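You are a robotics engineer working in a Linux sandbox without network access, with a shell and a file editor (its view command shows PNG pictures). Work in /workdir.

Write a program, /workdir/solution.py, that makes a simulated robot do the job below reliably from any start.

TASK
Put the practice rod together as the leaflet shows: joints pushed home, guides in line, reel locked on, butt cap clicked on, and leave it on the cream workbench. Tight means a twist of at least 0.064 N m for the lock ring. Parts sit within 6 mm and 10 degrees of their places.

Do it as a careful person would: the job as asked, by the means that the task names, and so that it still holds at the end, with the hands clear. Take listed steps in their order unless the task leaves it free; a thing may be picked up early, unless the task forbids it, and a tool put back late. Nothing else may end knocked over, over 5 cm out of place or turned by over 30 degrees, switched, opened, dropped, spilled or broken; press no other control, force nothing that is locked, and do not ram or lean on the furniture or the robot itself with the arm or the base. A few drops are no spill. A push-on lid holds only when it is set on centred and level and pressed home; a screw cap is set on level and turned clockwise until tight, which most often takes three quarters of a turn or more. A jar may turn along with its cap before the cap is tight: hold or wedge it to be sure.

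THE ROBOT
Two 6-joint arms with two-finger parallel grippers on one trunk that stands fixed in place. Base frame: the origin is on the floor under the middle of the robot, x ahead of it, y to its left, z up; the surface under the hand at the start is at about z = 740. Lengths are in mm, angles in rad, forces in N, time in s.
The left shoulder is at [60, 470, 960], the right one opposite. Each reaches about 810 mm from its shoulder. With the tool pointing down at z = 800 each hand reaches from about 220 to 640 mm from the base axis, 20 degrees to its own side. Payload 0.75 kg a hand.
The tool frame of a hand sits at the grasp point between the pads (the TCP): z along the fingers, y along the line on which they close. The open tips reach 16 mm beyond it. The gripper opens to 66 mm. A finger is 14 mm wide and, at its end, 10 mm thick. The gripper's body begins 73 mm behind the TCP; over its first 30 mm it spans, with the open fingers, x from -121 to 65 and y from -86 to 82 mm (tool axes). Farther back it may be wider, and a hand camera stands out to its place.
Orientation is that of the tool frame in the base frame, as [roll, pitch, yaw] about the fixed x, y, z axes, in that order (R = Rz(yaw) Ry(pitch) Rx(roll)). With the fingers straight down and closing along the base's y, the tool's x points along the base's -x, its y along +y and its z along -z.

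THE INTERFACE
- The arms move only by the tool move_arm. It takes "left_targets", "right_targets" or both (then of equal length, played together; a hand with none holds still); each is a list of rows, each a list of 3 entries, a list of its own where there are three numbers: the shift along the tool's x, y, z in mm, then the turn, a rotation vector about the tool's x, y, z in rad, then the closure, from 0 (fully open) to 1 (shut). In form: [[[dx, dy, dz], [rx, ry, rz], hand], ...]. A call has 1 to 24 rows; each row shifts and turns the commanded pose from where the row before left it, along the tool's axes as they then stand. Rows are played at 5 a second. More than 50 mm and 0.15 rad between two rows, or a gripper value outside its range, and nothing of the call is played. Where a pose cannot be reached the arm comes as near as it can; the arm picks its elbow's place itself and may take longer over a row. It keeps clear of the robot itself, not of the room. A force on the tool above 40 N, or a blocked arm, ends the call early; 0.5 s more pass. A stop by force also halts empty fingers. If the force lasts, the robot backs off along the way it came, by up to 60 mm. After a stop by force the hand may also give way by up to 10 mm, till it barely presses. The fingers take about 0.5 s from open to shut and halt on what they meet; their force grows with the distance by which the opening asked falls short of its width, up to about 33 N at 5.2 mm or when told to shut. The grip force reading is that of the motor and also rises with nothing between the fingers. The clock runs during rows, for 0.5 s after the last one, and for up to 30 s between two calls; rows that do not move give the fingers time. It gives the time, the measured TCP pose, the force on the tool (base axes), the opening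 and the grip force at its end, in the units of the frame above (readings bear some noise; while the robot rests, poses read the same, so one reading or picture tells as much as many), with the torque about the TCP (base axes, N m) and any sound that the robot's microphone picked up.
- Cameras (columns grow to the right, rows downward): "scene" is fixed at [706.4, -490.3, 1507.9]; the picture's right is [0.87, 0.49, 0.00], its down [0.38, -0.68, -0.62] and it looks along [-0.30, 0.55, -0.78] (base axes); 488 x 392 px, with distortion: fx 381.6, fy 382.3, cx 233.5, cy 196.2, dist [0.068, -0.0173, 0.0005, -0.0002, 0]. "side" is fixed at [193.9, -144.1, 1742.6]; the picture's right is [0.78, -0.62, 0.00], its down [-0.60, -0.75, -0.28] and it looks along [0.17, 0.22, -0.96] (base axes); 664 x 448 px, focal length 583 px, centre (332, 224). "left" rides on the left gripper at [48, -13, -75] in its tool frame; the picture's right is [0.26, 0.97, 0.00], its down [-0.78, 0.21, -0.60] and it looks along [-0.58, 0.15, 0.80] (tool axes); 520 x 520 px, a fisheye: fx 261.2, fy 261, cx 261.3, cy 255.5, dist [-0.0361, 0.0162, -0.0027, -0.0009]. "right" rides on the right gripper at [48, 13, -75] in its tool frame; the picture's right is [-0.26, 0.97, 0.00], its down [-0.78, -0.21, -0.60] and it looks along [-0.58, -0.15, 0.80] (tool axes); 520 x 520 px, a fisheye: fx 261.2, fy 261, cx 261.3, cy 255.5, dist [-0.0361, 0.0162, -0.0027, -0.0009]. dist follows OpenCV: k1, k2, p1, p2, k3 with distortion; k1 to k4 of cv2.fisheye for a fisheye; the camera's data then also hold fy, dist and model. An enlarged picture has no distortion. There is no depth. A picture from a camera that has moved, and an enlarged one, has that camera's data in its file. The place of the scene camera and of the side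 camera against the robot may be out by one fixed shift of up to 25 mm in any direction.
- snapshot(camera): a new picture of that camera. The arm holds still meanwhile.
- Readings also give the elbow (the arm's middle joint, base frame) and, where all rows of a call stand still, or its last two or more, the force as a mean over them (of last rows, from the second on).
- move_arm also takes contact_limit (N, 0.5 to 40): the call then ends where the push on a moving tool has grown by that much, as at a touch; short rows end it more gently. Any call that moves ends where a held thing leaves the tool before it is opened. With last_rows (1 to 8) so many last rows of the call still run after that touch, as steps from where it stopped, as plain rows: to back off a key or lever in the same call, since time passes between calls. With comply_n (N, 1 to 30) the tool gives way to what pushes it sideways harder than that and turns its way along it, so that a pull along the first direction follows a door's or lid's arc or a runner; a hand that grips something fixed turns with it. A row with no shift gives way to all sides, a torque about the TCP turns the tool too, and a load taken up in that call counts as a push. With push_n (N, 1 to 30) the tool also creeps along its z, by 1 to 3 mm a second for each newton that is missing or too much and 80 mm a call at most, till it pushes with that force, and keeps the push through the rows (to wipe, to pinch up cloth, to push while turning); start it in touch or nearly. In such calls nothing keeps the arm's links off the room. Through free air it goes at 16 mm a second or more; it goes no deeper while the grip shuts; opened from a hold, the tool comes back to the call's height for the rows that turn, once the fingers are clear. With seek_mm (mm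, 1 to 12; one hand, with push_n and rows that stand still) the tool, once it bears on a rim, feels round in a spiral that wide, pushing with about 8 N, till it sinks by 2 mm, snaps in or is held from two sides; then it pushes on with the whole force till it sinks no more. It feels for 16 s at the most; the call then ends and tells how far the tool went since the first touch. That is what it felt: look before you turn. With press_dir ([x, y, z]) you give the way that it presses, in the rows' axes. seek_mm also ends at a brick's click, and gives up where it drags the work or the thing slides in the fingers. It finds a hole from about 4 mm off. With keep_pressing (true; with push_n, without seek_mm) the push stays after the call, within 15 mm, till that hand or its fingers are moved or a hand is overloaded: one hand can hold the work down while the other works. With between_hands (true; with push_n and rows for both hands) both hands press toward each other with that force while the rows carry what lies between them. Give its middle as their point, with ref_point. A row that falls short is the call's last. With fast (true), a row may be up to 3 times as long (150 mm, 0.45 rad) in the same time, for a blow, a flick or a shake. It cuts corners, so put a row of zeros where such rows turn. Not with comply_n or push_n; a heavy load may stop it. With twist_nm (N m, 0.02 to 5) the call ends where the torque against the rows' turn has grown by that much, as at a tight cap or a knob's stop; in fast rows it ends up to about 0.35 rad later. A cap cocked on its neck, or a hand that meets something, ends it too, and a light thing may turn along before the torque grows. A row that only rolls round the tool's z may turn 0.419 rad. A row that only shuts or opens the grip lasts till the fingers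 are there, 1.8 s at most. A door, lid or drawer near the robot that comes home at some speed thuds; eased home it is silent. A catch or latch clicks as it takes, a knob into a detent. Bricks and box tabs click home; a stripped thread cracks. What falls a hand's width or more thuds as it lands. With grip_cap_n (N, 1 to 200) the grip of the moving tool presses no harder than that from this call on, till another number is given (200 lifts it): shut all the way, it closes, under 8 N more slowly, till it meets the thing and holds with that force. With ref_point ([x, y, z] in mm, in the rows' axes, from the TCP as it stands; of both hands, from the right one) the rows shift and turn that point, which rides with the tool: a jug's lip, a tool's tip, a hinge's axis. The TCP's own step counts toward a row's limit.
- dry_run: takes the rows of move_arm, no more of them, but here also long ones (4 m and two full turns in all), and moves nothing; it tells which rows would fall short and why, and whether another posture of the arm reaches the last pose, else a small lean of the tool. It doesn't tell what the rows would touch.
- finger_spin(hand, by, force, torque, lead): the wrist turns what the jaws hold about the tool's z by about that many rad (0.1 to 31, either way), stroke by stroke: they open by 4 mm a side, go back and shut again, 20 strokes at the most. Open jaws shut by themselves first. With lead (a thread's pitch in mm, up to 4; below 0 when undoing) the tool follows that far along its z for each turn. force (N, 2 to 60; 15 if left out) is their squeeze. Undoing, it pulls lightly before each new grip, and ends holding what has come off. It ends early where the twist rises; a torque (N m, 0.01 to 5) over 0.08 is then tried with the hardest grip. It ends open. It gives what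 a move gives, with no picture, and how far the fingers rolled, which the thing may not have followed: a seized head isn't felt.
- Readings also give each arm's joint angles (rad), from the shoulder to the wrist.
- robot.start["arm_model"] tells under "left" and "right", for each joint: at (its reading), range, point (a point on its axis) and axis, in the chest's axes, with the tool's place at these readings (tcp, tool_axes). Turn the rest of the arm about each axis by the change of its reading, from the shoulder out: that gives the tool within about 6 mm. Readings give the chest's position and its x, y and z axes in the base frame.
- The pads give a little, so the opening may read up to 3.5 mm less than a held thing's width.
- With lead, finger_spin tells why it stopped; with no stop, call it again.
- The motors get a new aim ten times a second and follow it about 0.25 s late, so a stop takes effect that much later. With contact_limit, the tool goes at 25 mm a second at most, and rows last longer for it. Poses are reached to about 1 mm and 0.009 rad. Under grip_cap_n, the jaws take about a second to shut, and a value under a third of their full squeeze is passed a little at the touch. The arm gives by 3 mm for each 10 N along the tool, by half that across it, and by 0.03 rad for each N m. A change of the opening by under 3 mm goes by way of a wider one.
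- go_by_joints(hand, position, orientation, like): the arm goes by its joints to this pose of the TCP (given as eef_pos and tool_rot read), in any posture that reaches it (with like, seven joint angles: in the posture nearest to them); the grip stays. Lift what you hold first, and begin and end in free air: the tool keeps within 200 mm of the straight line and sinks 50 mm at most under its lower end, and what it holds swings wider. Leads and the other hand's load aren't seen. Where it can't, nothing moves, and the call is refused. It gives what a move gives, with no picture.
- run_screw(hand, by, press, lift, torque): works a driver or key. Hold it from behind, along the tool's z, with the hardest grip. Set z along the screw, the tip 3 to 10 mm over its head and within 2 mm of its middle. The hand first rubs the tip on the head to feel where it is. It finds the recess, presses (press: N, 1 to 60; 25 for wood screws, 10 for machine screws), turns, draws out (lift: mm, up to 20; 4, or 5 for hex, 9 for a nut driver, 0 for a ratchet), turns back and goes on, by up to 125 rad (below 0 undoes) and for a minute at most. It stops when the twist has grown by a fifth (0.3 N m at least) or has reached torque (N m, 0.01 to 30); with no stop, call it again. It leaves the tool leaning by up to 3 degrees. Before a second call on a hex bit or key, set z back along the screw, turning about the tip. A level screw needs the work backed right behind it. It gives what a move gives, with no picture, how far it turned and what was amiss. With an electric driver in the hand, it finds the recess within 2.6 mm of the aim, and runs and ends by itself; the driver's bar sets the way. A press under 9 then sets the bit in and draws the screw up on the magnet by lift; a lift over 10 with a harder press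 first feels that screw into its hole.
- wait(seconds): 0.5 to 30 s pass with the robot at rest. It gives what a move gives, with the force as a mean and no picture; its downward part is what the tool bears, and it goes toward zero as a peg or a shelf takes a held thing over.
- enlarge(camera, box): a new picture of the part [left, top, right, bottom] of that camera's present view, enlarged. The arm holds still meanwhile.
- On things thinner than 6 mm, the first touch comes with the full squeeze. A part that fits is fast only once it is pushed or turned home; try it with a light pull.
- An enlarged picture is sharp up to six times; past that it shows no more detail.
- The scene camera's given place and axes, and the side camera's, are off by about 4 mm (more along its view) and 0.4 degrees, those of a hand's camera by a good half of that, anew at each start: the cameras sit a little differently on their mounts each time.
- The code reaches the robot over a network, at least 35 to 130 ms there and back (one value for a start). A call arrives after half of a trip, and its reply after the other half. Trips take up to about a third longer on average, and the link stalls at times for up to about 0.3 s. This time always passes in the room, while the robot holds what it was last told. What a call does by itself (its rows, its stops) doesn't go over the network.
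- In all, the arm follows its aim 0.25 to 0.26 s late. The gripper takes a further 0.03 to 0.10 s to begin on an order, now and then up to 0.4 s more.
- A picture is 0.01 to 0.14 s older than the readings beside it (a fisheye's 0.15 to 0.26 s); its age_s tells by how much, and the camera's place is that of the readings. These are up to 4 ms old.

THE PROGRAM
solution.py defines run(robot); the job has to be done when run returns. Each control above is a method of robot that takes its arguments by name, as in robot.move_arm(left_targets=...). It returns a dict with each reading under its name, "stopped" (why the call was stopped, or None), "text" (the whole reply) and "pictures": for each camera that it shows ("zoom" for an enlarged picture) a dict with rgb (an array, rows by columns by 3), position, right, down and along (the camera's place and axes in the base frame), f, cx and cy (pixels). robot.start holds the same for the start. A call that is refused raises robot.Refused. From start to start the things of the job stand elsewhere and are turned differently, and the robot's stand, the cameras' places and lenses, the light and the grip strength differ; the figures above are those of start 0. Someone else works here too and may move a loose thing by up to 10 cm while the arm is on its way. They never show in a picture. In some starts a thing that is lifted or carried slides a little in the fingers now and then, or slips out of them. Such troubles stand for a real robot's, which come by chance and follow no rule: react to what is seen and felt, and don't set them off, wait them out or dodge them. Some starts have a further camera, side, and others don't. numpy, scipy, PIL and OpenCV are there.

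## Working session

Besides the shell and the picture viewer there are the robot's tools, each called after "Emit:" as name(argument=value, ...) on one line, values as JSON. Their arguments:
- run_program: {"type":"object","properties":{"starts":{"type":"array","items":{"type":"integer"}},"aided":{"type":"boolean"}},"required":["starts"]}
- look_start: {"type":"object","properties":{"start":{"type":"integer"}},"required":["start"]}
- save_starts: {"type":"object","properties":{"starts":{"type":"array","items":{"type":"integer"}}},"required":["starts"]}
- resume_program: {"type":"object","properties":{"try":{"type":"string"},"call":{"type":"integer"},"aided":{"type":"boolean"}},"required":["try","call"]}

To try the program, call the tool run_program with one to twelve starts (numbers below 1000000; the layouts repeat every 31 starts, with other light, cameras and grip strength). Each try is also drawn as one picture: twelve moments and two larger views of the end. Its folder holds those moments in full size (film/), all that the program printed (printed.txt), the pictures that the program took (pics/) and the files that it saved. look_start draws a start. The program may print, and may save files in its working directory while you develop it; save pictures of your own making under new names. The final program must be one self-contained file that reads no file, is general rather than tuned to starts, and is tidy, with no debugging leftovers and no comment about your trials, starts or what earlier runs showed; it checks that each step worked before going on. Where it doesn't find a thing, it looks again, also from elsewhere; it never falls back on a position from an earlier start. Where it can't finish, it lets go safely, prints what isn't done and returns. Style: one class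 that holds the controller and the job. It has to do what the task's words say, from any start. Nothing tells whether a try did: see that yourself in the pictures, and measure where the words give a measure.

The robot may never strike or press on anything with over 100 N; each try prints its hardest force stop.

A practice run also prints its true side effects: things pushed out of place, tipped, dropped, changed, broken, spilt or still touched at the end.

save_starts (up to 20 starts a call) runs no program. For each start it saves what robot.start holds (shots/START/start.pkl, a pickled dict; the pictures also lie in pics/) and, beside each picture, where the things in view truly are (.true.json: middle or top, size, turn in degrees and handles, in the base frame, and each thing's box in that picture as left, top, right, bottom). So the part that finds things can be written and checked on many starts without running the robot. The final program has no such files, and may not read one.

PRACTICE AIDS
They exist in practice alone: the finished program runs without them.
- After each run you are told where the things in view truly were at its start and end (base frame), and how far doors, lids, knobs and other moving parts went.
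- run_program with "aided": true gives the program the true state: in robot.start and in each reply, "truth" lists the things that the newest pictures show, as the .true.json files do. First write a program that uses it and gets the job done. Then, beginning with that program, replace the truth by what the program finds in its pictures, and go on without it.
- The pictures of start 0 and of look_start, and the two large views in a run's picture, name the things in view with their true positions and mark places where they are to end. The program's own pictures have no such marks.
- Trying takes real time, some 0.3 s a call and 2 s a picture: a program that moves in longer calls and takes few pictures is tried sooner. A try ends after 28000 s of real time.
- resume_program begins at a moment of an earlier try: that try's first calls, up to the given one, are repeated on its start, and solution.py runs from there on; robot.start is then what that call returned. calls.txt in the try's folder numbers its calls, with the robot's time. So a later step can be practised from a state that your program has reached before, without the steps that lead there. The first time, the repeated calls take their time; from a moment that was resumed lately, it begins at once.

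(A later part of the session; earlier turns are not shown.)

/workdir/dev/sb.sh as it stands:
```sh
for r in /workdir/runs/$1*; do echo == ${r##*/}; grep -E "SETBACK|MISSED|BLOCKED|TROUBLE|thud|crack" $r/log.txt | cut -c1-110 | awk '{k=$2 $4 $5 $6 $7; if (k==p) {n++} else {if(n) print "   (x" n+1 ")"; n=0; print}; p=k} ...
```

Emit:
run_program(starts=[155,158,159,161,164,169,175,177,181,183,184,185])

```text
start 155: the program ran to its end; ended at 1360 s after 610 calls; force stops 0; side effects: none; picture: runs/049_start155/film.png
truly, at the start (base frame, mm): cream workbench top [525.0, -20.0, 740.0], turned -90.0 degrees; red-banded rod section middle [388.0, 137.0, 764.0], turned -57.0 degrees; yellow-banded rod section middle [335.0, 105.0, 764.0], turned 118.0 degrees; green-banded rod section middle [447.0, 168.0, 765.0], turned -61.0 degrees; blue-banded rod section middle [362.0, 120.0, 758.0], turned 30.0 degrees; white-banded rod section middle [427.0, 157.0, 766.0], turned 121.0 degrees; cork-gripped butt section middle [570.0, -181.0, 766.0], turned -88.0 degrees; small fly reel middle [468.0, -103.0, 758.0], turned 153.0 degrees; lock ring middle [570.0, 69.0, 748.0], turned 116.0 degrees; butt cap middle [418.0, -268.0, 750.0], turned 110.0 degrees; blue small fly reel spool middle [461.0, -106.0, 775.0], turned to 0.0 degrees (shut 0.0, open 360.0); section rest middle [391.0, 137.0, 754.0], turned -60.0 degrees; grip rest middle [569.0, -171.0, 752.0], turned -88.0 degrees; leaflet middle [733.0, -76.0, 873.0], turned -94.0 degrees
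truly, at the end (base frame, mm): cream workbench top [525.0, -20.0, 740.0], turned -90.0 degrees; red-banded rod section middle [564.0, 512.0, 744.0], turned 179.0 degrees; yellow-banded rod section middle [552.0, 335.0, 745.0], turned 179.0 degrees; green-banded rod section middle [541.0, 159.0, 747.0], turned 180.0 degrees; blue-banded rod section middle [527.0, -16.0, 749.0], turned -179.0 degrees; white-banded rod section middle [516.0, -192.0, 751.0], turned -178.0 degrees; cork-gripped butt section middle [510.0, -407.0, 753.0], turned -178.0 degrees; small fly reel middle [460.0, -483.0, 759.0], turned -174.0 degrees; lock ring middle [503.0, -520.0, 754.0], turned 178.0 degrees; butt cap middle [502.0, -544.0, 755.0], turned -5.0 degrees
truly, parts that move: blue small fly reel spool turns from 0 (shut) to 360 (open) degrees: 0 at the start, 0 to 0 on the way, 0 at the end; blue small fly reel drag knob turns from 0 (shut) to 300 (open) degrees: 0 at the start, 0 to 0 on the way, -0 at the end; blue small fly reel spool turns from 0 (shut) to 360 (open) degrees: -0 at the start, -0 to -0 on the way, -0 at the end; blue small fly reel drag knob turns from 0 (shut) to 300 (open) degrees: 0 at the start, 0 to 0 on the way, 0 at the end; blue small fly reel spool turns from 0 (shut) to 360 (open) degrees: -0 at the start, -0 to -0 on the way, -0 at the end; blue small fly reel drag knob turns from 0 (shut) to 300 (open) degrees: 0 at the start, 0 to 0 on the way, 0 at the end; blue small fly reel spool turns from 0 (shut) to 360 (open) degrees: -0.1 at the start, -0.1 to -0.1 on the way, -0.1 at the end; blue small fly reel drag knob turns from 0 (shut) to 300 (open) degrees: 0 at the start, 0 to 0 on the way, 0 at the end
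The rod is put together and lies on the bench.

start 158: the program ran to its end; ended at 1327 s after 622 calls; force stops 0; side effects: none; picture: runs/049_start158/film.png
truly, at the start (base frame, mm): cream workbench top [575.0, 30.0, 740.0], turned -90.0 degrees; red-banded rod section middle [509.0, 208.0, 764.0], turned -78.0 degrees; yellow-banded rod section middle [449.0, 197.0, 764.0], turned 97.0 degrees; green-banded rod section middle [575.0, 217.0, 765.0], turned -81.0 degrees; blue-banded rod section middle [479.0, 201.0, 758.0], turned 9.0 degrees; white-banded rod section middle [553.0, 213.0, 766.0], turned 100.0 degrees; cork-gripped butt section middle [576.0, -197.0, 766.0], turned -85.0 degrees; small fly reel middle [407.0, 23.0, 758.0], turned 171.0 degrees; lock ring middle [469.0, -116.0, 748.0], turned -176.0 degrees; butt cap middle [473.0, -227.0, 750.0], turned -73.0 degrees; blue small fly reel spool middle [402.0, 19.0, 775.0], turned to 0.0 degrees (shut 0.0, open 360.0); section rest middle [512.0, 207.0, 754.0], turned -81.0 degrees; grip rest middle [575.0, -187.0, 752.0], turned -85.0 degrees; leaflet middle [755.0, 12.0, 873.0], turned -83.0 degrees
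truly, at the end (base frame, mm): cream workbench top [575.0, 30.0, 740.0], turned -90.0 degrees; red-banded rod section middle [342.0, 511.0, 744.0], turned -171.0 degrees; yellow-banded rod section middle [364.0, 335.0, 745.0], turned -170.0 degrees; green-banded rod section middle [386.0, 160.0, 747.0], turned -170.0 degrees; blue-banded rod section middle [406.0, -15.0, 749.0], turned -168.0 degrees; white-banded rod section middle [428.0, -190.0, 751.0], turned -167.0 degrees; cork-gripped butt section middle [463.0, -401.0, 753.0], turned -166.0 degrees; small fly reel middle [429.0, -485.0, 759.0], turned -164.0 degrees; lock ring middle [478.0, -514.0, 754.0], turned 6.0 degrees; butt cap middle [481.0, -538.0, 755.0], turned -176.0 degrees
truly, parts that move: blue small fly reel spool turns from 0 (shut) to 360 (open) degrees: 0 at the start, 0 to 0 on the way, -0 at the end; blue small fly reel drag knob turns from 0 (shut) to 300 (open) degrees: 0 at the start, 0 to 0 on the way, 0 at the end; blue small fly reel spool turns from 0 (shut) to 360 (open) degrees: 0 at the start, 0 to 0 on the way, 0 at the end; blue small fly reel drag knob turns from 0 (shut) to 300 (open) degrees: 0 at the start, 0 to 0 on the way, 0 at the end; blue small fly reel spool turns from 0 (shut) to 360 (open) degrees: 0 at the start, 0 to 0 on the way, 0 at the end; blue small fly reel drag knob turns from 0 (shut) to 300 (open) degrees: 0 at the start, 0 to 0 on the way, 0 at the end; blue small fly reel spool turns from 0 (shut) to 360 (open) degrees: 0.2 at the start, 0.2 to 0.2 on the way, 0.2 at the end; blue small fly reel drag knob turns from 0 (shut) to 300 (open) degrees: 0 at the start, 0 to 0 on the way, 0 at the end
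The rod is put together and lies on the bench.

start 159: the program ran to its end; ended at 1490 s after 730 calls; force stops 0; side effects: none; picture: runs/049_start159/film.png
truly, at the start (base frame, mm): cream workbench top [525.0, 30.0, 740.0], turned -90.0 degrees; red-banded rod section middle [401.0, 309.0, 764.0], turned -95.0 degrees; yellow-banded rod section middle [340.0, 316.0, 764.0], turned 80.0 degrees; green-banded rod section middle [467.0, 298.0, 765.0], turned -98.0 degrees; blue-banded rod section middle [370.0, 312.0, 758.0], turned -8.0 degrees; white-banded rod section middle [445.0, 301.0, 766.0], turned 83.0 degrees; cork-gripped butt section middle [551.0, -153.0, 766.0], turned -94.0 degrees; small fly reel middle [382.0, -2.0, 758.0], turned -177.0 degrees; lock ring middle [411.0, -103.0, 748.0], turned -175.0 degrees; butt cap middle [335.0, -197.0, 750.0], turned 73.0 degrees; blue small fly reel spool middle [378.0, -7.0, 775.0], turned to 0.0 degrees (shut 0.0, open 360.0); blue small fly reel drag knob middle [377.0, -6.0, 743.0], turned to 0.0 degrees (shut 0.0, open 300.0); section rest middle [404.0, 307.0, 754.0], turned -98.0 degrees; grip rest middle [552.0, -143.0, 752.0], turned -94.0 degrees; leaflet middle [727.0, 46.0, 873.0], turned -82.0 degrees
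truly, at the end (base frame, mm): cream workbench top [525.0, 30.0, 740.0], turned -90.0 degrees; red-banded rod section middle [218.0, 508.0, 744.0], turned -171.0 degrees; yellow-banded rod section middle [241.0, 331.0, 746.0], turned -171.0 degrees; green-banded rod section middle [263.0, 157.0, 747.0], turned -170.0 degrees; blue-banded rod section middle [283.0, -18.0, 749.0], turned -169.0 degrees; white-banded rod section middle [304.0, -193.0, 751.0], turned -168.0 degrees; cork-gripped butt section middle [339.0, -405.0, 753.0], turned -168.0 degrees; small fly reel middle [305.0, -489.0, 759.0], turned -164.0 degrees; lock ring middle [354.0, -518.0, 754.0], turned 6.0 degrees; butt cap middle [357.0, -541.0, 755.0], turned -172.0 degrees; blue small fly reel spool middle [300.0, -491.0, 776.0], turned to 0.2 degrees (shut 0.0, open 360.0); blue small fly reel drag knob middle [298.0, -490.0, 744.0], turned to 0.0 degrees (shut 0.0, open 300.0)
truly, parts that move: blue small fly reel spool turns from 0 (shut) to 360 (open) degrees: 0 at the start, 0 to 0 on the way, 0 at the end; blue small fly reel drag knob turns from 0 (shut) to 300 (open) degrees: 0 at the start, 0 to 0 on the way, 0 at the end; blue small fly reel spool turns from 0 (shut) to 360 (open) degrees: -0 at the start, -0 to -0 on the way, -0 at the end; blue small fly reel drag knob turns from 0 (shut) to 300 (open) degrees: -0 at the start, -0 to -0 on the way, -0 at the end; blue small fly reel spool turns from 0 (shut) to 360 (open) degrees: -0 at the start, -0 to -0 on the way, -0 at the end; blue small fly reel drag knob turns from 0 (shut) to 300 (open) degrees: 0 at the start, 0 to 0 on the way, 0 at the end; blue small fly reel spool turns from 0 (shut) to 360 (open) degrees: -0 at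 the start, -0 to -0 on the way, -0 at the end; blue small fly reel drag knob turns from 0 (shut) to 300 (open) degrees: 0 at the start, 0 to 0 on the way, 0 at the end
The rod is put together and lies on the bench.

start 161: the program ran to its end; ended at 1395 s after 635 calls; force stops 0; side effects: none; picture: runs/049_start161/film.png
truly, at the start (base frame, mm): cream workbench top [575.0, 30.0, 740.0], turned -90.0 degrees; red-banded rod section middle [515.0, 300.0, 764.0], turned -59.0 degrees; yellow-banded rod section middle [462.0, 269.0, 764.0], turned 117.0 degrees; green-banded rod section middle [575.0, 329.0, 765.0], turned -62.0 degrees; blue-banded rod section middle [488.0, 283.0, 758.0], turned 28.0 degrees; white-banded rod section middle [555.0, 319.0, 766.0], turned 119.0 degrees; cork-gripped butt section middle [631.0, -177.0, 766.0], turned -81.0 degrees; small fly reel middle [499.0, 81.0, 758.0], turned 118.0 degrees; lock ring middle [345.0, -57.0, 748.0], turned -178.0 degrees; butt cap middle [485.0, -271.0, 750.0], turned -134.0 degrees; blue small fly reel spool middle [492.0, 82.0, 775.0], turned to 0.0 degrees (shut 0.0, open 360.0); section rest middle [518.0, 300.0, 754.0], turned -62.0 degrees; grip rest middle [629.0, -167.0, 752.0], turned -81.0 degrees
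truly, at the end (base frame, mm): cream workbench top [575.0, 30.0, 740.0], turned -90.0 degrees; red-banded rod section middle [302.0, 519.0, 744.0], turned -169.0 degrees; yellow-banded rod section middle [329.0, 343.0, 745.0], turned -168.0 degrees; green-banded rod section middle [357.0, 169.0, 747.0], turned -167.0 degrees; blue-banded rod section middle [382.0, -5.0, 749.0], turned -166.0 degrees; white-banded rod section middle [409.0, -179.0, 751.0], turned -166.0 degrees; cork-gripped butt section middle [451.0, -390.0, 753.0], turned -166.0 degrees; small fly reel middle [419.0, -475.0, 759.0], turned -162.0 degrees; lock ring middle [469.0, -502.0, 754.0], turned -156.0 degrees; butt cap middle [473.0, -526.0, 755.0], turned 13.0 degrees
truly, parts that move: blue small fly reel spool turns from 0 (shut) to 360 (open) degrees: 0 at the start, 0 to 0 on the way, 0 at the end; blue small fly reel drag knob turns from 0 (shut) to 300 (open) degrees: 0 at the start, 0 to 0 on the way, 0 at the end; blue small fly reel spool turns from 0 (shut) to 360 (open) degrees: -0 at the start, -0 to -0 on the way, -0 at the end; blue small fly reel drag knob turns from 0 (shut) to 300 (open) degrees: 0 at the start, 0 to 0 on the way, 0 at the end; blue small fly reel spool turns from 0 (shut) to 360 (open) degrees: -0 at the start, -0 to -0 on the way, -0 at the end; blue small fly reel drag knob turns from 0 (shut) to 300 (open) degrees: 0 at the start, 0 to 0 on the way, 0 at the end; blue small fly reel spool turns from 0 (shut) to 360 (open) degrees: 0 at the start, 0 to 0 on the way, 0 at the end; blue small fly reel drag knob turns from 0 (shut) to 300 (open) degrees: 0 at the start, 0 to 0 on the way, 0 at the end
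The rod is put together and lies on the bench.

start 164: the program ran to its end; ended at 1513 s after 674 calls; force stops 0; side effects: none; picture: runs/049_start164/film.png
truly, at the start (base frame, mm): cream workbench top [525.0, -20.0, 740.0], turned -90.0 degrees; red-banded rod section middle [434.0, 247.0, 764.0], turned -56.0 degrees; yellow-banded rod section middle [383.0, 214.0, 764.0], turned 120.0 degrees; green-banded rod section middle [492.0, 280.0, 765.0], turned -59.0 degrees; blue-banded rod section middle [409.0, 230.0, 758.0], turned 31.0 degrees; white-banded rod section middle [474.0, 269.0, 766.0], turned 122.0 degrees; cork-gripped butt section middle [542.0, -161.0, 766.0], turned -91.0 degrees; small fly reel middle [435.0, -76.0, 758.0], turned 163.0 degrees; lock ring middle [497.0, 70.0, 748.0], turned 126.0 degrees; butt cap middle [425.0, 19.0, 750.0], turned -77.0 degrees; blue small fly reel spool middle [429.0, -80.0, 775.0], turned to 0.0 degrees (shut 0.0, open 360.0); blue small fly reel drag knob middle [429.0, -78.0, 743.0], turned to 0.0 degrees (shut 0.0, open 300.0); section rest middle [438.0, 247.0, 754.0], turned -59.0 degrees; grip rest middle [542.0, -151.0, 752.0], turned -91.0 degrees; leaflet middle [721.0, -3.0, 873.0], turned -94.0 degrees
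truly, at the end (base frame, mm): cream workbench top [525.0, -20.0, 740.0], turned -90.0 degrees; red-banded rod section middle [235.0, 516.0, 744.0], turned -172.0 degrees; yellow-banded rod section middle [251.0, 339.0, 745.0], turned -171.0 degrees; green-banded rod section middle [267.0, 163.0, 747.0], turned -170.0 degrees; blue-banded rod section middle [281.0, -12.0, 749.0], turned -169.0 degrees; white-banded rod section middle [296.0, -187.0, 751.0], turned -169.0 degrees; cork-gripped butt section middle [324.0, -400.0, 753.0], turned -169.0 degrees; small fly reel middle [287.0, -483.0, 759.0], turned -165.0 degrees; lock ring middle [335.0, -514.0, 755.0], turned 7.0 degrees; butt cap middle [337.0, -537.0, 755.0], turned 6.0 degrees; blue small fly reel spool middle [281.0, -485.0, 776.0], turned to 0.5 degrees (shut 0.0, open 360.0); blue small fly reel drag knob middle [279.0, -484.0, 744.0], turned to 0.1 degrees (shut 0.0, open 300.0)
truly, parts that move: blue small fly reel spool turns from 0 (shut) to 360 (open) degrees: 0 at the start, 0 to 0 on the way, 0 at the end; blue small fly reel drag knob turns from 0 (shut) to 300 (open) degrees: 0 at the start, 0 to 0 on the way, -0 at the end; blue small fly reel spool turns from 0 (shut) to 360 (open) degrees: -0 at the start, -0 to -0 on the way, -0 at the end; blue small fly reel drag knob turns from 0 (shut) to 300 (open) degrees: 0 at the start, 0 to 0 on the way, 0 at the end; blue small fly reel spool turns from 0 (shut) to 360 (open) degrees: -0 at the start, -0 to -0 on the way, -0 at the end; blue small fly reel drag knob turns from 0 (shut) to 300 (open) degrees: 0 at the start, 0 to 0 on the way, 0 at the end; blue small fly reel spool turns from 0 (shut) to 360 (open) degrees: -0.1 at the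 start, -0.1 to -0.1 on the way, -0.1 at the end; blue small fly reel spool turns from 0 (shut) to 360 (open) degrees: -0.4 at the start, -0.4 to -0.4 on the way, -0.4 at the end
The rod is put together and lies on the bench.

start 169: the program ran to its end; ended at 1330 s after 593 calls; force stops 0; side effects: none; picture: runs/049_start169/film.png
truly, at the start (base frame, mm): cream workbench top [525.0, 80.0, 740.0], turned -90.0 degrees; red-banded rod section middle [466.0, 284.0, 764.0], turned -97.0 degrees; yellow-banded rod section middle [405.0, 293.0, 764.0], turned 78.0 degrees; green-banded rod section middle [531.0, 270.0, 765.0], turned -101.0 degrees; blue-banded rod section middle [435.0, 288.0, 758.0], turned -10.0 degrees; white-banded rod section middle [510.0, 274.0, 766.0], turned 81.0 degrees; cork-gripped butt section middle [557.0, -110.0, 766.0], turned -87.0 degrees; small fly reel middle [463.0, 84.0, 758.0], turned 145.0 degrees; lock ring middle [307.0, 133.0, 748.0], turned 52.0 degrees; butt cap middle [439.0, -95.0, 750.0], turned -146.0 degrees; section rest middle [469.0, 282.0, 754.0], turned -100.0 degrees; blue small fly reel spool middle [456.0, 82.0, 775.0], turned to 0.0 degrees (shut 0.0, open 360.0); grip rest middle [557.0, -100.0, 752.0], turned -87.0 degrees
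truly, at the end (base frame, mm): cream workbench top [525.0, 80.0, 740.0], turned -90.0 degrees; red-banded rod section middle [231.0, 510.0, 744.0], turned -168.0 degrees; yellow-banded rod section middle [260.0, 334.0, 745.0], turned -168.0 degrees; green-banded rod section middle [288.0, 161.0, 747.0], turned -166.0 degrees; blue-banded rod section middle [315.0, -13.0, 749.0], turned -165.0 degrees; white-banded rod section middle [344.0, -187.0, 751.0], turned -165.0 degrees; cork-gripped butt section middle [387.0, -397.0, 753.0], turned -164.0 degrees; small fly reel middle [356.0, -483.0, 759.0], turned -161.0 degrees; lock ring middle [406.0, -509.0, 754.0], turned 10.0 degrees; butt cap middle [410.0, -533.0, 755.0], turned 9.0 degrees; blue small fly reel spool middle [351.0, -485.0, 776.0], turned to 2.1 degrees (shut 0.0, open 360.0); blue small fly reel drag knob middle [348.0, -484.0, 744.0], turned to 0.1 degrees (shut 0.0, open 300.0)
truly, parts that move: blue small fly reel spool turns from 0 (shut) to 360 (open) degrees: 0 at the start, 0 to 0 on the way, 0 at the end; blue small fly reel drag knob turns from 0 (shut) to 300 (open) degrees: 0 at the start, 0 to 0 on the way, 0 at the end; blue small fly reel spool turns from 0 (shut) to 360 (open) degrees: -0 at the start, -0 to -0 on the way, -0 at the end; blue small fly reel drag knob turns from 0 (shut) to 300 (open) degrees: -0 at the start, -0 to -0 on the way, -0 at the end; blue small fly reel spool turns from 0 (shut) to 360 (open) degrees: -0 at the start, -0 to -0 on the way, -0 at the end; blue small fly reel drag knob turns from 0 (shut) to 300 (open) degrees: 0 at the start, 0 to 0 on the way, 0 at the end; blue small fly reel spool turns from 0 (shut) to 360 (open) degrees: 0 at the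 start, 0 to 0 on the way, 0 at the end; blue small fly reel drag knob turns from 0 (shut) to 300 (open) degrees: 0 at the start, 0 to 0 on the way, 0 at the end
The rod is put together and lies on the bench.

start 175: the program ran to its end; ended at 1637 s after 670 calls; force stops 0; side effects: none; picture: runs/049_start175/film.png
truly, at the start (base frame, mm): cream workbench top [675.0, 30.0, 740.0], turned -90.0 degrees; red-banded rod section middle [582.0, 314.0, 764.0], turned -118.0 degrees; yellow-banded rod section middle [528.0, 344.0, 764.0], turned 58.0 degrees; green-banded rod section middle [638.0, 278.0, 765.0], turned -121.0 degrees; blue-banded rod section middle [554.0, 328.0, 758.0], turned -31.0 degrees; white-banded rod section middle [619.0, 290.0, 766.0], turned 61.0 degrees; cork-gripped butt section middle [687.0, -159.0, 766.0], turned -91.0 degrees; small fly reel middle [520.0, 66.0, 758.0], turned 168.0 degrees; lock ring middle [562.0, -10.0, 748.0], turned 2.0 degrees; butt cap middle [599.0, -255.0, 750.0], turned -63.0 degrees; blue small fly reel spool middle [514.0, 62.0, 775.0], turned to 0.0 degrees (shut 0.0, open 360.0); section rest middle [583.0, 311.0, 754.0], turned -121.0 degrees
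truly, at the end (base frame, mm): cream workbench top [675.0, 30.0, 740.0], turned -90.0 degrees; red-banded rod section middle [377.0, 516.0, 744.0], turned -173.0 degrees; yellow-banded rod section middle [391.0, 339.0, 745.0], turned -172.0 degrees; green-banded rod section middle [406.0, 163.0, 747.0], turned -171.0 degrees; blue-banded rod section middle [418.0, -12.0, 749.0], turned -169.0 degrees; white-banded rod section middle [432.0, -188.0, 751.0], turned -170.0 degrees; cork-gripped butt section middle [458.0, -401.0, 753.0], turned -170.0 degrees; small fly reel middle [419.0, -483.0, 759.0], turned -166.0 degrees; lock ring middle [467.0, -514.0, 754.0], turned -176.0 degrees; butt cap middle [469.0, -538.0, 755.0], turned 39.0 degrees
truly, parts that move: blue small fly reel spool turns from 0 (shut) to 360 (open) degrees: 0 at the start, 0 to 0 on the way, 0 at the end; blue small fly reel drag knob turns from 0 (shut) to 300 (open) degrees: 0 at the start, 0 to 0 on the way, 0 at the end; blue small fly reel spool turns from 0 (shut) to 360 (open) degrees: 0 at the start, 0 to 0 on the way, 0 at the end; blue small fly reel drag knob turns from 0 (shut) to 300 (open) degrees: 0 at the start, 0 to 0 on the way, 0 at the end; blue small fly reel spool turns from 0 (shut) to 360 (open) degrees: 0 at the start, 0 to 0 on the way, 0 at the end; blue small fly reel drag knob turns from 0 (shut) to 300 (open) degrees: 0 at the start, 0 to 0 on the way, 0 at the end; blue small fly reel spool turns from 0 (shut) to 360 (open) degrees: -0 at the start, -0 to -0 on the way, -0 at the end; blue small fly reel drag knob turns from 0 (shut) to 300 (open) degrees: 0 at the start, 0 to 0 on the way, 0 at the end
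The rod is put together and lies on the bench.

start 177: the program ran to its end; ended at 1346 s after 615 calls; force stops 0; side effects: none; picture: runs/049_start177/film.png
truly, at the start (base frame, mm): cream workbench top [525.0, -70.0, 740.0], turned -90.0 degrees; red-banded rod section middle [452.0, 100.0, 764.0], turned -87.0 degrees; yellow-banded rod section middle [391.0, 98.0, 764.0], turned 88.0 degrees; green-banded rod section middle [519.0, 98.0, 765.0], turned -91.0 degrees; blue-banded rod section middle [421.0, 98.0, 758.0], turned 0.0 degrees; white-banded rod section middle [497.0, 98.0, 766.0], turned 91.0 degrees; cork-gripped butt section middle [521.0, -255.0, 766.0], turned -86.0 degrees; small fly reel middle [364.0, -119.0, 758.0], turned 162.0 degrees; lock ring middle [299.0, -304.0, 748.0], turned 136.0 degrees; butt cap middle [345.0, -447.0, 750.0], turned -147.0 degrees; blue small fly reel spool middle [358.0, -122.0, 775.0], turned to 0.0 degrees (shut 0.0, open 360.0); section rest middle [455.0, 98.0, 754.0], turned -90.0 degrees; grip rest middle [520.0, -244.0, 752.0], turned -86.0 degrees; leaflet middle [703.0, -107.0, 873.0], turned -84.0 degrees
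truly, at the end (base frame, mm): cream workbench top [525.0, -70.0, 740.0], turned -90.0 degrees; red-banded rod section middle [245.0, 513.0, 744.0], turned -169.0 degrees; yellow-banded rod section middle [267.0, 336.0, 745.0], turned -168.0 degrees; green-banded rod section middle [289.0, 161.0, 747.0], turned -167.0 degrees; blue-banded rod section middle [309.0, -14.0, 749.0], turned -166.0 degrees; white-banded rod section middle [330.0, -188.0, 751.0], turned -167.0 degrees; cork-gripped butt section middle [365.0, -400.0, 753.0], turned -167.0 degrees; small fly reel middle [330.0, -484.0, 759.0], turned -163.0 degrees; lock ring middle [380.0, -513.0, 755.0], turned 3.0 degrees; butt cap middle [383.0, -537.0, 755.0], turned 8.0 degrees; blue small fly reel spool middle [325.0, -486.0, 776.0], turned to 0.5 degrees (shut 0.0, open 360.0); wing nut middle [320.0, 925.0, 757.0], turned 0.0 degrees; blue small fly reel drag knob middle [323.0, -485.0, 744.0], turned to 0.0 degrees (shut 0.0, open 300.0)
truly, parts that move: blue small fly reel spool turns from 0 (shut) to 360 (open) degrees: 0 at the start, 0 to 0 on the way, -0 at the end; blue small fly reel drag knob turns from 0 (shut) to 300 (open) degrees: 0 at the start, 0 to 0 on the way, 0 at the end; blue small fly reel spool turns from 0 (shut) to 360 (open) degrees: -0 at the start, -0 to -0 on the way, -0 at the end; blue small fly reel drag knob turns from 0 (shut) to 300 (open) degrees: 0 at the start, 0 to 0 on the way, 0 at the end; blue small fly reel spool turns from 0 (shut) to 360 (open) degrees: -0 at the start, -0 to -0 on the way, -0 at the end; blue small fly reel drag knob turns from 0 (shut) to 300 (open) degrees: 0 at the start, 0 to 0 on the way, 0 at the end; blue small fly reel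 spool turns from 0 (shut) to 360 (open) degrees: -0 at the start, -0 to -0 on the way, -0 at the end; blue small fly reel drag knob turns from 0 (shut) to 300 (open) degrees: 0 at the start, 0 to 0 on the way, 0 at the end
The rod is put together and lies on the bench.

start 181: the program ran to its end; ended at 1398 s after 645 calls; force stops 0; side effects: none; picture: runs/049_start181/film.png
truly, at the start (base frame, mm): cream workbench top [625.0, -20.0, 740.0], turned -90.0 degrees; red-banded rod section middle [549.0, 271.0, 764.0], turned -105.0 degrees; yellow-banded rod section middle [490.0, 288.0, 764.0], turned 70.0 degrees; green-banded rod section middle [612.0, 248.0, 765.0], turned -108.0 degrees; blue-banded rod section middle [519.0, 278.0, 758.0], turned -18.0 degrees; white-banded rod section middle [591.0, 255.0, 766.0], turned 73.0 degrees; cork-gripped butt section middle [617.0, -212.0, 766.0], turned -93.0 degrees; small fly reel middle [576.0, 42.0, 758.0], turned 113.0 degrees; lock ring middle [490.0, -44.0, 748.0], turned 51.0 degrees; butt cap middle [479.0, -370.0, 750.0], turned -88.0 degrees; section rest middle [551.0, 268.0, 754.0], turned -108.0 degrees; blue small fly reel spool middle [569.0, 44.0, 775.0], turned to 0.0 degrees (shut 0.0, open 360.0); grip rest middle [617.0, -202.0, 752.0], turned -93.0 degrees
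truly, at the end (base frame, mm): cream workbench top [625.0, -20.0, 740.0], turned -90.0 degrees; red-banded rod section middle [327.0, 514.0, 744.0], turned -172.0 degrees; yellow-banded rod section middle [343.0, 337.0, 745.0], turned -171.0 degrees; green-banded rod section middle [360.0, 161.0, 747.0], turned -170.0 degrees; blue-banded rod section middle [374.0, -14.0, 749.0], turned -170.0 degrees; white-banded rod section middle [390.0, -189.0, 751.0], turned -170.0 degrees; cork-gripped butt section middle [418.0, -402.0, 753.0], turned -169.0 degrees; small fly reel middle [380.0, -485.0, 759.0], turned -165.0 degrees; lock ring middle [429.0, -515.0, 754.0], turned 6.0 degrees; butt cap middle [431.0, -539.0, 755.0], turned 178.0 degrees; blue small fly reel spool middle [375.0, -487.0, 776.0], turned to 0.1 degrees (shut 0.0, open 360.0)
truly, parts that move: blue small fly reel spool turns from 0 (shut) to 360 (open) degrees: 0 at the start, 0 to 0 on the way, 0 at the end; blue small fly reel drag knob turns from 0 (shut) to 300 (open) degrees: 0 at the start, 0 to 0 on the way, -0 at the end; blue small fly reel spool turns from 0 (shut) to 360 (open) degrees: 0 at the start, 0 to 0 on the way, 0 at the end; blue small fly reel drag knob turns from 0 (shut) to 300 (open) degrees: 0 at the start, 0 to 0 on the way, 0 at the end; blue small fly reel spool turns from 0 (shut) to 360 (open) degrees: 0 at the start, 0 to 0 on the way, 0 at the end; blue small fly reel drag knob turns from 0 (shut) to 300 (open) degrees: -0 at the start, -0 to -0 on the way, -0 at the end; blue small fly reel spool turns from 0 (shut) to 360 (open) degrees: -0 at the start, -0 to -0 on the way, -0 at the end; blue small fly reel drag knob turns from 0 (shut) to 300 (open) degrees: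 0 at the start, 0 to 0 on the way, 0 at the end
The rod is put together and lies on the bench.

start 183: the program ran to its end; ended at 1313 s after 570 calls; force stops 0; side effects: none; picture: runs/049_start183/film.png
truly, at the start (base frame, mm): cream workbench top [575.0, -20.0, 740.0], turned -90.0 degrees; red-banded rod section middle [455.0, 260.0, 764.0], turned -75.0 degrees; yellow-banded rod section middle [395.0, 245.0, 764.0], turned 100.0 degrees; green-banded rod section middle [520.0, 271.0, 765.0], turned -79.0 degrees; blue-banded rod section middle [425.0, 251.0, 758.0], turned 12.0 degrees; white-banded rod section middle [499.0, 267.0, 766.0], turned 103.0 degrees; cork-gripped butt section middle [549.0, -260.0, 766.0], turned -104.0 degrees; small fly reel middle [561.0, -30.0, 758.0], turned 175.0 degrees; lock ring middle [479.0, -57.0, 748.0], turned 176.0 degrees; butt cap middle [665.0, -327.0, 750.0], turned -149.0 degrees; blue small fly reel spool middle [556.0, -35.0, 775.0], turned to 0.0 degrees (shut 0.0, open 360.0); section rest middle [458.0, 258.0, 754.0], turned -78.0 degrees; grip rest middle [552.0, -250.0, 752.0], turned -104.0 degrees; leaflet middle [793.0, -38.0, 873.0], turned -92.0 degrees
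truly, at the end (base frame, mm): cream workbench top [575.0, -20.0, 740.0], turned -90.0 degrees; red-banded rod section middle [281.0, 518.0, 744.0], turned -173.0 degrees; yellow-banded rod section middle [294.0, 341.0, 745.0], turned -173.0 degrees; green-banded rod section middle [306.0, 165.0, 747.0], turned -172.0 degrees; blue-banded rod section middle [317.0, -11.0, 749.0], turned -171.0 degrees; white-banded rod section middle [330.0, -186.0, 751.0], turned -171.0 degrees; cork-gripped butt section middle [353.0, -400.0, 753.0], turned -170.0 degrees; small fly reel middle [314.0, -482.0, 759.0], turned -168.0 degrees; lock ring middle [362.0, -513.0, 754.0], turned 6.0 degrees; butt cap middle [364.0, -537.0, 754.0], turned 4.0 degrees; blue small fly reel spool middle [309.0, -484.0, 776.0], turned to 1.0 degrees (shut 0.0, open 360.0); blue small fly reel drag knob middle [307.0, -482.0, 745.0], turned to 0.0 degrees (shut 0.0, open 300.0)
truly, parts that move: blue small fly reel spool turns from 0 (shut) to 360 (open) degrees: 0 at the start, 0 to 0 on the way, -0 at the end; blue small fly reel drag knob turns from 0 (shut) to 300 (open) degrees: 0 at the start, 0 to 0 on the way, 0 at the end; blue small fly reel spool turns from 0 (shut) to 360 (open) degrees: 0 at the start, 0 to 0 on the way, 0 at the end; blue small fly reel drag knob turns from 0 (shut) to 300 (open) degrees: 0 at the start, 0 to 0 on the way, 0 at the end; blue small fly reel spool turns from 0 (shut) to 360 (open) degrees: 0 at the start, 0 to 0 on the way, 0 at the end; blue small fly reel drag knob turns from 0 (shut) to 300 (open) degrees: 0 at the start, 0 to 0 on the way, 0 at the end; blue small fly reel spool turns from 0 (shut) to 360 (open) degrees: 0 at the start, 0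 to 0 on the way, 0 at the end; blue small fly reel drag knob turns from 0 (shut) to 300 (open) degrees: 0 at the start, 0 to 0 on the way, 0 at the end
The rod is put together and lies on the bench.

start 184: the program ran to its end; ended at 1624 s after 703 calls; force stops 0; side effects: none; picture: runs/049_start184/film.png
truly, at the start (base frame, mm): cream workbench top [525.0, 80.0, 740.0], turned -90.0 degrees; red-banded rod section middle [451.0, 337.0, 764.0], turned -84.0 degrees; yellow-banded rod section middle [390.0, 331.0, 764.0], turned 92.0 degrees; green-banded rod section middle [518.0, 339.0, 765.0], turned -87.0 degrees; blue-banded rod section middle [421.0, 333.0, 758.0], turned 3.0 degrees; white-banded rod section middle [496.0, 337.0, 766.0], turned 94.0 degrees; cork-gripped butt section middle [517.0, -31.0, 766.0], turned -85.0 degrees; small fly reel middle [409.0, 80.0, 758.0], turned 148.0 degrees; lock ring middle [462.0, 182.0, 748.0], turned -81.0 degrees; butt cap middle [391.0, -99.0, 750.0], turned -20.0 degrees; blue small fly reel spool middle [403.0, 78.0, 775.0], turned to 0.0 degrees (shut 0.0, open 360.0); section rest middle [455.0, 335.0, 754.0], turned -87.0 degrees; grip rest middle [516.0, -21.0, 752.0], turned -85.0 degrees
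truly, at the end (base frame, mm): cream workbench top [525.0, 80.0, 740.0], turned -90.0 degrees; red-banded rod section middle [280.0, 519.0, 744.0], turned -171.0 degrees; yellow-banded rod section middle [299.0, 342.0, 745.0], turned -171.0 degrees; green-banded rod section middle [318.0, 167.0, 747.0], turned -170.0 degrees; blue-banded rod section middle [336.0, -8.0, 749.0], turned -168.0 degrees; white-banded rod section middle [355.0, -183.0, 751.0], turned -168.0 degrees; cork-gripped butt section middle [387.0, -396.0, 753.0], turned -168.0 degrees; small fly reel middle [351.0, -479.0, 759.0], turned -165.0 degrees; lock ring middle [400.0, -509.0, 754.0], turned 171.0 degrees; butt cap middle [403.0, -533.0, 755.0], turned -174.0 degrees; blue small fly reel spool middle [346.0, -481.0, 776.0], turned to 0.8 degrees (shut 0.0, open 360.0); blue small fly reel drag knob middle [344.0, -480.0, 745.0], turned to 0.0 degrees (shut 0.0, open 300.0)
truly, parts that move: blue small fly reel spool turns from 0 (shut) to 360 (open) degrees: 0 at the start, 0 to 0 on the way, 0 at the end; blue small fly reel drag knob turns from 0 (shut) to 300 (open) degrees: 0 at the start, 0 to 0 on the way, 0 at the end; blue small fly reel spool turns from 0 (shut) to 360 (open) degrees: -0 at the start, -0 to -0 on the way, -0 at the end; blue small fly reel drag knob turns from 0 (shut) to 300 (open) degrees: -0 at the start, -0 to -0 on the way, -0 at the end; blue small fly reel spool turns from 0 (shut) to 360 (open) degrees: 0 at the start, 0 to 0 on the way, 0 at the end; blue small fly reel drag knob turns from 0 (shut) to 300 (open) degrees: 0 at the start, 0 to 0 on the way, 0 at the end; blue small fly reel spool turns from 0 (shut) to 360 (open) degrees: 0 at the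 start, 0 to 0 on the way, 0 at the end; blue small fly reel drag knob turns from 0 (shut) to 300 (open) degrees: 0 at the start, 0 to 0 on the way, 0 at the end
The rod is put together and lies on the bench.

start 185: the program ran to its end; ended at 1298 s after 589 calls; force stops 0; side effects: none; picture: runs/049_start185/film.png
truly, at the start (base frame, mm): cream workbench top [575.0, 80.0, 740.0], turned -90.0 degrees; red-banded rod section middle [469.0, 259.0, 764.0], turned -88.0 degrees; yellow-banded rod section middle [408.0, 258.0, 764.0], turned 87.0 degrees; green-banded rod section middle [536.0, 256.0, 765.0], turned -91.0 degrees; blue-banded rod section middle [438.0, 258.0, 758.0], turned -1.0 degrees; white-banded rod section middle [514.0, 256.0, 766.0], turned 90.0 degrees; cork-gripped butt section middle [567.0, -155.0, 766.0], turned -85.0 degrees; small fly reel middle [391.0, 93.0, 758.0], turned 133.0 degrees; lock ring middle [381.0, -6.0, 748.0], turned -173.0 degrees; butt cap middle [422.0, -207.0, 750.0], turned 115.0 degrees; blue small fly reel spool middle [384.0, 92.0, 775.0], turned to 0.0 degrees (shut 0.0, open 360.0); section rest middle [472.0, 257.0, 754.0], turned -91.0 degrees; grip rest middle [566.0, -144.0, 752.0], turned -85.0 degrees
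truly, at the end (base frame, mm): cream workbench top [575.0, 80.0, 740.0], turned -90.0 degrees; red-banded rod section middle [537.0, 501.0, 769.0], turned 174.0 degrees; yellow-banded rod section middle [533.0, 323.0, 767.0], turned 173.0 degrees; green-banded rod section middle [530.0, 147.0, 764.0], turned 173.0 degrees; blue-banded rod section middle [524.0, -29.0, 762.0], turned 171.0 degrees; white-banded rod section middle [520.0, -205.0, 759.0], turned 172.0 degrees; cork-gripped butt section middle [524.0, -419.0, 756.0], turned 172.0 degrees; small fly reel middle [478.0, -498.0, 759.0], turned 167.0 degrees; lock ring middle [522.0, -533.0, 754.0], turned 0.0 degrees; butt cap middle [522.0, -557.0, 754.0], turned 1.0 degrees
truly, parts that move: blue small fly reel spool turns from 0 (shut) to 360 (open) degrees: 0 at the start, 0 to 0 on the way, 0 at the end; blue small fly reel drag knob turns from 0 (shut) to 300 (open) degrees: 0 at the start, 0 to 0 on the way, 0 at the end; blue small fly reel spool turns from 0 (shut) to 360 (open) degrees: -0 at the start, -0 to -0 on the way, -0 at the end; blue small fly reel drag knob turns from 0 (shut) to 300 (open) degrees: 0 at the start, 0 to 0 on the way, 0 at the end; blue small fly reel spool turns from 0 (shut) to 360 (open) degrees: -0 at the start, -0 to -0 on the way, -0 at the end; blue small fly reel drag knob turns from 0 (shut) to 300 (open) degrees: 0 at the start, 0 to 0 on the way, 0 at the end; blue small fly reel spool turns from 0 (shut) to 360 (open) degrees: -0 at the start, -0 to -0 on the way, -0 at the end; blue small fly reel drag knob turns from 0 (shut) to 300 (open) degrees: 0 at the start, 0 to 0 on the way, 0 at the end
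The rod is put together and lies on the bench.
```

```bash
cd /workdir; bash dev/sb.sh 049 2>&1 | cut -c1-200 | head -70; grep -H "free place" runs/049_*/log.txt | cut -c1-170
```

```text
== 049_start155
== 049_start158
1135.2  SETBACK 1 the cap part is not where it was see < pick < step < attempt
== 049_start159
 346.4  SETBACK 1 the dots of the yellow and green parts are out of line join < step < attempt
 494.6  MISSED
   (x6)
 894.3  SETBACK 1 the butt spigot does not find its ferrule join < step < attempt
== 049_start161
 165.6  SETBACK 1 the reel part is not where it was see < pick < step < attempt
 431.0  MISSED
 992.7  SETBACK 1 the ring part is not where it was see < pick < step < attempt
== 049_start164
1024.7  REEL BLOCKED
== 049_start169
== 049_start175
== 049_start177
 485.0  MISSED
== 049_start181
 286.8  SETBACK 1 the red part has rolled in the right hand sight_joint < join < step < attempt
 992.8  SETBACK 1 the ring part is not where it was see < pick < step < attempt
== 049_start183
== 049_start184
 761.4  SETBACK 1 the two parts are not seen together relate < sight_joint < join < step < attempt
   (x4)
== 049_start185
runs/049_start155/log.txt: 186.8  free place (-111, array([ 330., -105.,  740.]), array([0., 0.])) 120
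runs/049_start155/log.txt:1282.7  free place (-24, array([ 515., -271.,  756.]), array([-0.06, -1.  ])) 120
runs/049_start158/log.txt:1261.0  free place (-74, array([ 435., -266.,  756.]), array([ 0.14, -0.99])) 120
runs/049_start159/log.txt:1424.5  free place (-62, array([ 316., -273.,  756.]), array([ 0.12, -0.99])) 120
runs/049_start161/log.txt: 192.3  free place (-60, array([272.,   7., 757.]), array([-0.25,  0.97])) 120
runs/049_start161/log.txt:1323.3  free place (-108, array([ 431., -264.,  756.]), array([ 0.14, -0.99])) 120
runs/049_start164/log.txt: 226.5  free place (-102, array([310.,  29., 740.]), array([0., 0.])) 120
runs/049_start164/log.txt:1444.8  free place (-103, array([ 300., -269.,  756.]), array([ 0.08, -1.  ])) 120
runs/049_start169/log.txt:1256.2  free place (-115, array([ 365., -267.,  756.]), array([ 0.15, -0.99])) 120
runs/049_start175/log.txt: 185.4  free place (-66, array([450., -21., 757.]), array([ 0.12, -0.99])) 120
runs/049_start175/log.txt: 743.2  free place (-128, array([ 627., -471.,  753.]), array([-0.85,  0.53])) 120
runs/049_start175/log.txt:1566.6  free place (-93, array([ 440., -266.,  756.]), array([ 0.08, -1.  ])) 120
runs/049_start177/log.txt:1271.9  free place (-110, array([ 343., -266.,  756.]), array([ 0.13, -0.99])) 120
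runs/049_start181/log.txt: 163.7  free place (-64, array([348., -94., 757.]), array([-0.83,  0.56])) 120
runs/049_start181/log.txt:1331.2  free place (-100, array([ 407., -269.,  756.]), array([ 0.09, -1.  ])) 120
runs/049_start183/log.txt:1241.3  free place (-82, array([ 344., -263.,  756.]), array([ 0.08, -1.  ])) 120
runs/049_start184/log.txt: 178.7  free place (-107, array([329.,  11., 740.]), array([0., 0.])) 120
runs/049_start184/log.txt: 841.1  free place (-135, array([ 286., -187.,  753.]), array([ 0.65, -0.76])) 120
runs/049_start184/log.txt:1546.0  free place (-108, array([ 361., -268.,  756.]), array([ 0.11, -0.99])) 120
runs/049_start185/log.txt:1227.8  free place (19, array([ 524., -278.,  756.]), array([-0.02, -1.  ])) 120
```

View /workdir/runs/049_start185/film.png

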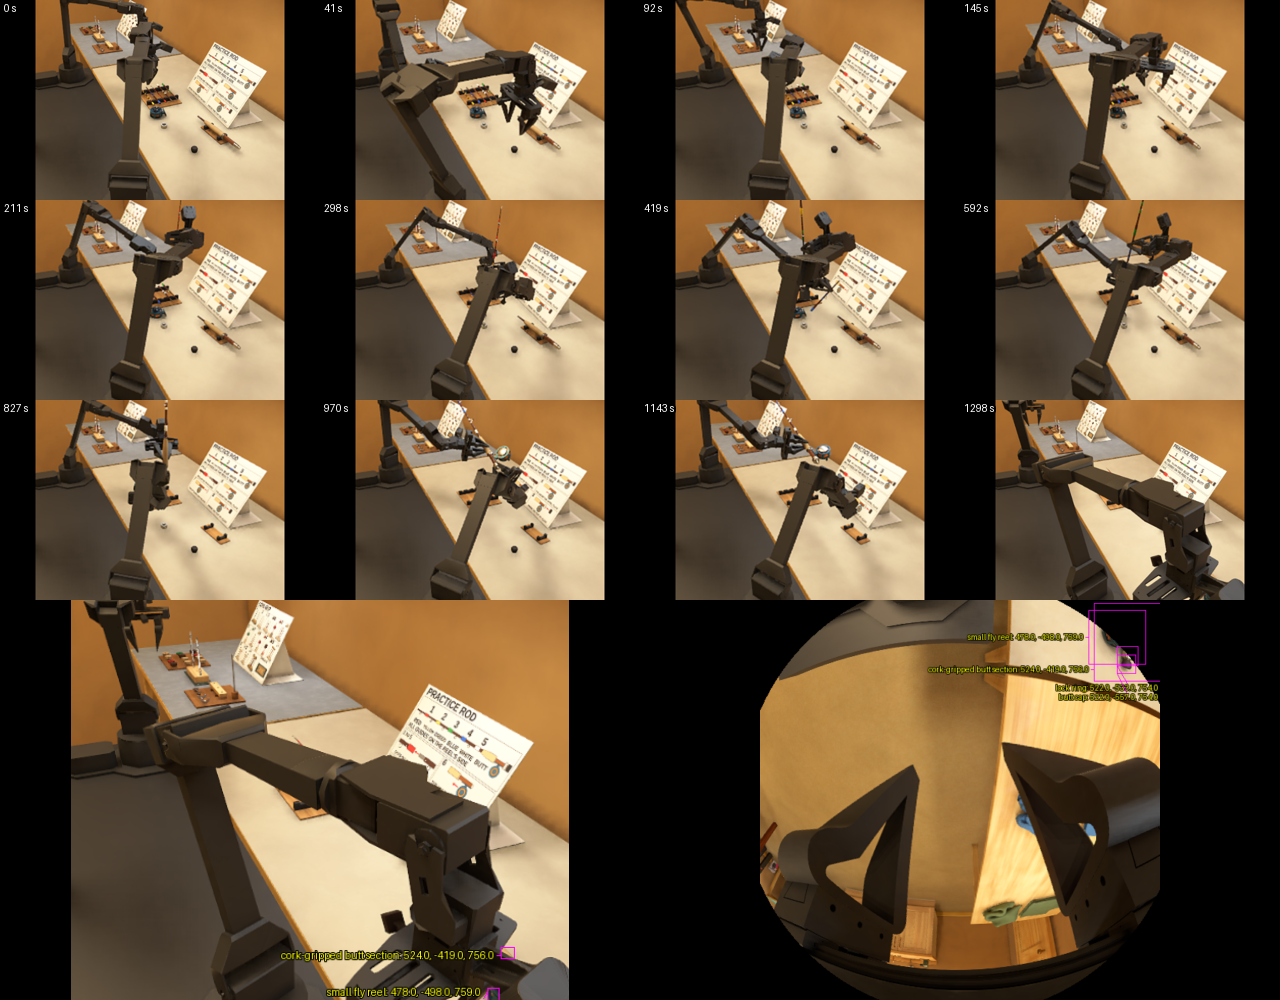

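```bash
cd /workdir; tail -32 runs/049_start185/log.txt | cut -c1-220; grep offsets runs/049_start185/log.txt runs/049_start155/log.txt| cut -c1-250; grep -B14 "free place (-24" runs/049_start155/log.txt | cut -c1-200
```

```text
1182.3  DONE cap 551
1182.3  OVER right butt 80.00 110.31
1182.3  stage 11.01 [-1.33 -0.65  0.9   0.1   0.04 -0.4   0.16] [-0.73  0.67  1.29 -1.48  1.3   1.97] [0.47 0.45 1.69 1.65 1.58 0.99]
1182.3  travel right 2 [ 41. 111. 133.  86.]
1188.2     residual right [-0.52  0.51  2.61  0.3   0.06 -0.11]
1188.2  travel left 3 [133.  92.  91.  74.]
1205.2     residual left [-1.78  0.28  3.46 -0.54  0.65 -0.52]
1205.2 [210] hold left butt 0.88 0.36 401 at [138.29   0.11   0.6 ] off [ 0.07  0.01 -0.6 ] dir [ 0.99 -0.01  0.12] g -11.36 w 24.20
1205.2  travel right 2 [89. 86. 30. 98.]
1213.3     residual right [-1.17 -0.83 -1.11 -0.09  0.46 -0.18]
1213.3 [211] see right butt 1.04 0.57 575 [ 0.06 -0.2   0.78 -0.45  0.06 -0.59]
1217.6 [212] see right butt 1.00 0.48 579 [ 0.02 -0.16  0.12  0.02  0.01  0.  ]
1221.8     before closing [82.01 -0.13 -0.88] g 110.67
1227.8 [213] hold right butt 1.00 0.47 488 at [80.79 -0.84 -0.39] off [ 0.07 -0.06 -0.92] dir [-1.    0.   -0.08] g 111.19 w 20.00
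1227.8  free place (19, array([ 524., -278.,  756.]), array([-0.02, -1.  ])) 120
1227.8  travel left 3 [ 38. 174. 486.  43.]
1243.8     residual left [0.14 1.88 4.17 0.72 1.06 0.06]
1243.8  travel right 4 [486.  71. 415.  13.]
1260.5     residual right [ 1.64 -1.51  3.15  0.05 -0.51 -0.28]
1260.5 [214] hold right butt 1.03 0.63 487 at [80.76 -1.06 -0.48] off [ 0.07 -0.06 -1.16] dir [-1.   -0.   -0.06] g 111.48 w 20.00
1266.3 [215] hold right butt 1.03 0.59 486 at [80.75 -1.03 -0.46] off [ 0.06 -0.05 -1.13] dir [-1.   -0.   -0.05] g 111.56 w 20.00
1271.4     lower 16.63 -1.00
1272.6     lower 14.53 2.00
1273.9     lower 14.21 6.60
1275.1     lower 14.24 16.00
1276.5  down right p [ 518.91 -361.64  765.  ] lag [ -0.52 -36.61   1.26  11.11  -9.58 -19.85] F [-1.5, 0.6, -0.5] w 20.50 21.10  
1276.5 [216] hold right butt 1.03 0.60 500 at [80.61 -1.04 -0.45] off [ 0.02 -0.03 -1.13] dir [-1.   -0.01 -0.02] g 111.82 w 20.50
1282.8 [217] see right butt 1.10 0.77 502 [ 0.93  1.92 -3.17 -0.05  2.66  0.15]
1282.8  travel left 2 [751.  43. 751.  43.]
1286.5     residual left [ 1.62  4.71  4.13  0.8   0.92 -0.11]
1286.5  travel right 3 [748.  32. 714.  43.]
1298.0     residual right [ 0.58 -2.95 -2.44  0.81  0.69 -0.38]
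runs/049_start185/log.txt: 123.0  offsets [-0.43 -0.19  0.53  1.88  1.7   0.59] [ 0.26 -0.31 -0.04  0.95  1.18 -2.15] [463.67 259.51] -90.79 misfit 2.19 edge 225.00
runs/049_start155/log.txt: 156.8  offsets [-0.68 -0.16  0.33  1.36 -0.66 -3.29] [-0.75 -0.05  0.16  1.78  1.01 -2.4 ] [389.31 135.23] -59.61 misfit 2.73 edge 177.50
1239.3  DONE cap 567
1239.3  OVER right butt 79.06 95.52
1239.3  stage 10.98 [-1.19 -0.34  0.74 -0.07  0.19 -0.23  0.36] [-0.68  0.72  1.25  1.68 -1.43 -1.18] [0.52 0.45 1.73 1.72 1.46 0.98]
1239.3  travel right 2 [38. 85. 82. 85.]
1244.5     residual right [ 0.69  0.42  3.27  0.11 -0.03 -0.09]
1244.5  travel left 3 [ 84. 109.  82.  62.]
1259.2     residual left [ 0.56  0.79  3.46 -0.37 -0.01  0.22]
1259.2 [216] hold left butt 0.89 0.30 410 at [134.2   -1.68  -2.76] off [-0.5   0.04  3.19] dir [ 0.99 -0.    0.16] g -30.68 w 23.40
1259.2  travel right 2 [79. 85. 30. 98.]
1268.6     residual right [ 0.89  0.8  -0.29 -0.25  0.62 -0.13]
1268.6 [217] see right butt 1.00 0.65 563 [-2.51  1.33 -4.57 -0.25 -1.33 -0.16]
1272.8 [218] see right butt 0.96 0.51 557 [ 0.7   0.02  0.11  0.16 -0.02 -0.07]
1276.9     before closing [77.6   1.68  1.2 ] g 96.63
1282.7 [219] hold right butt 0.91 0.44 460 at [76.95  1.5   0.12] off [-0.13 -0.07  1.5 ] dir [-1.   -0.   -0.08] g 97.10 w 19.50
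1282.7  free place (-24, array([ 515., -271.,  756.]), array([-0.06, -1.  ])) 120
```

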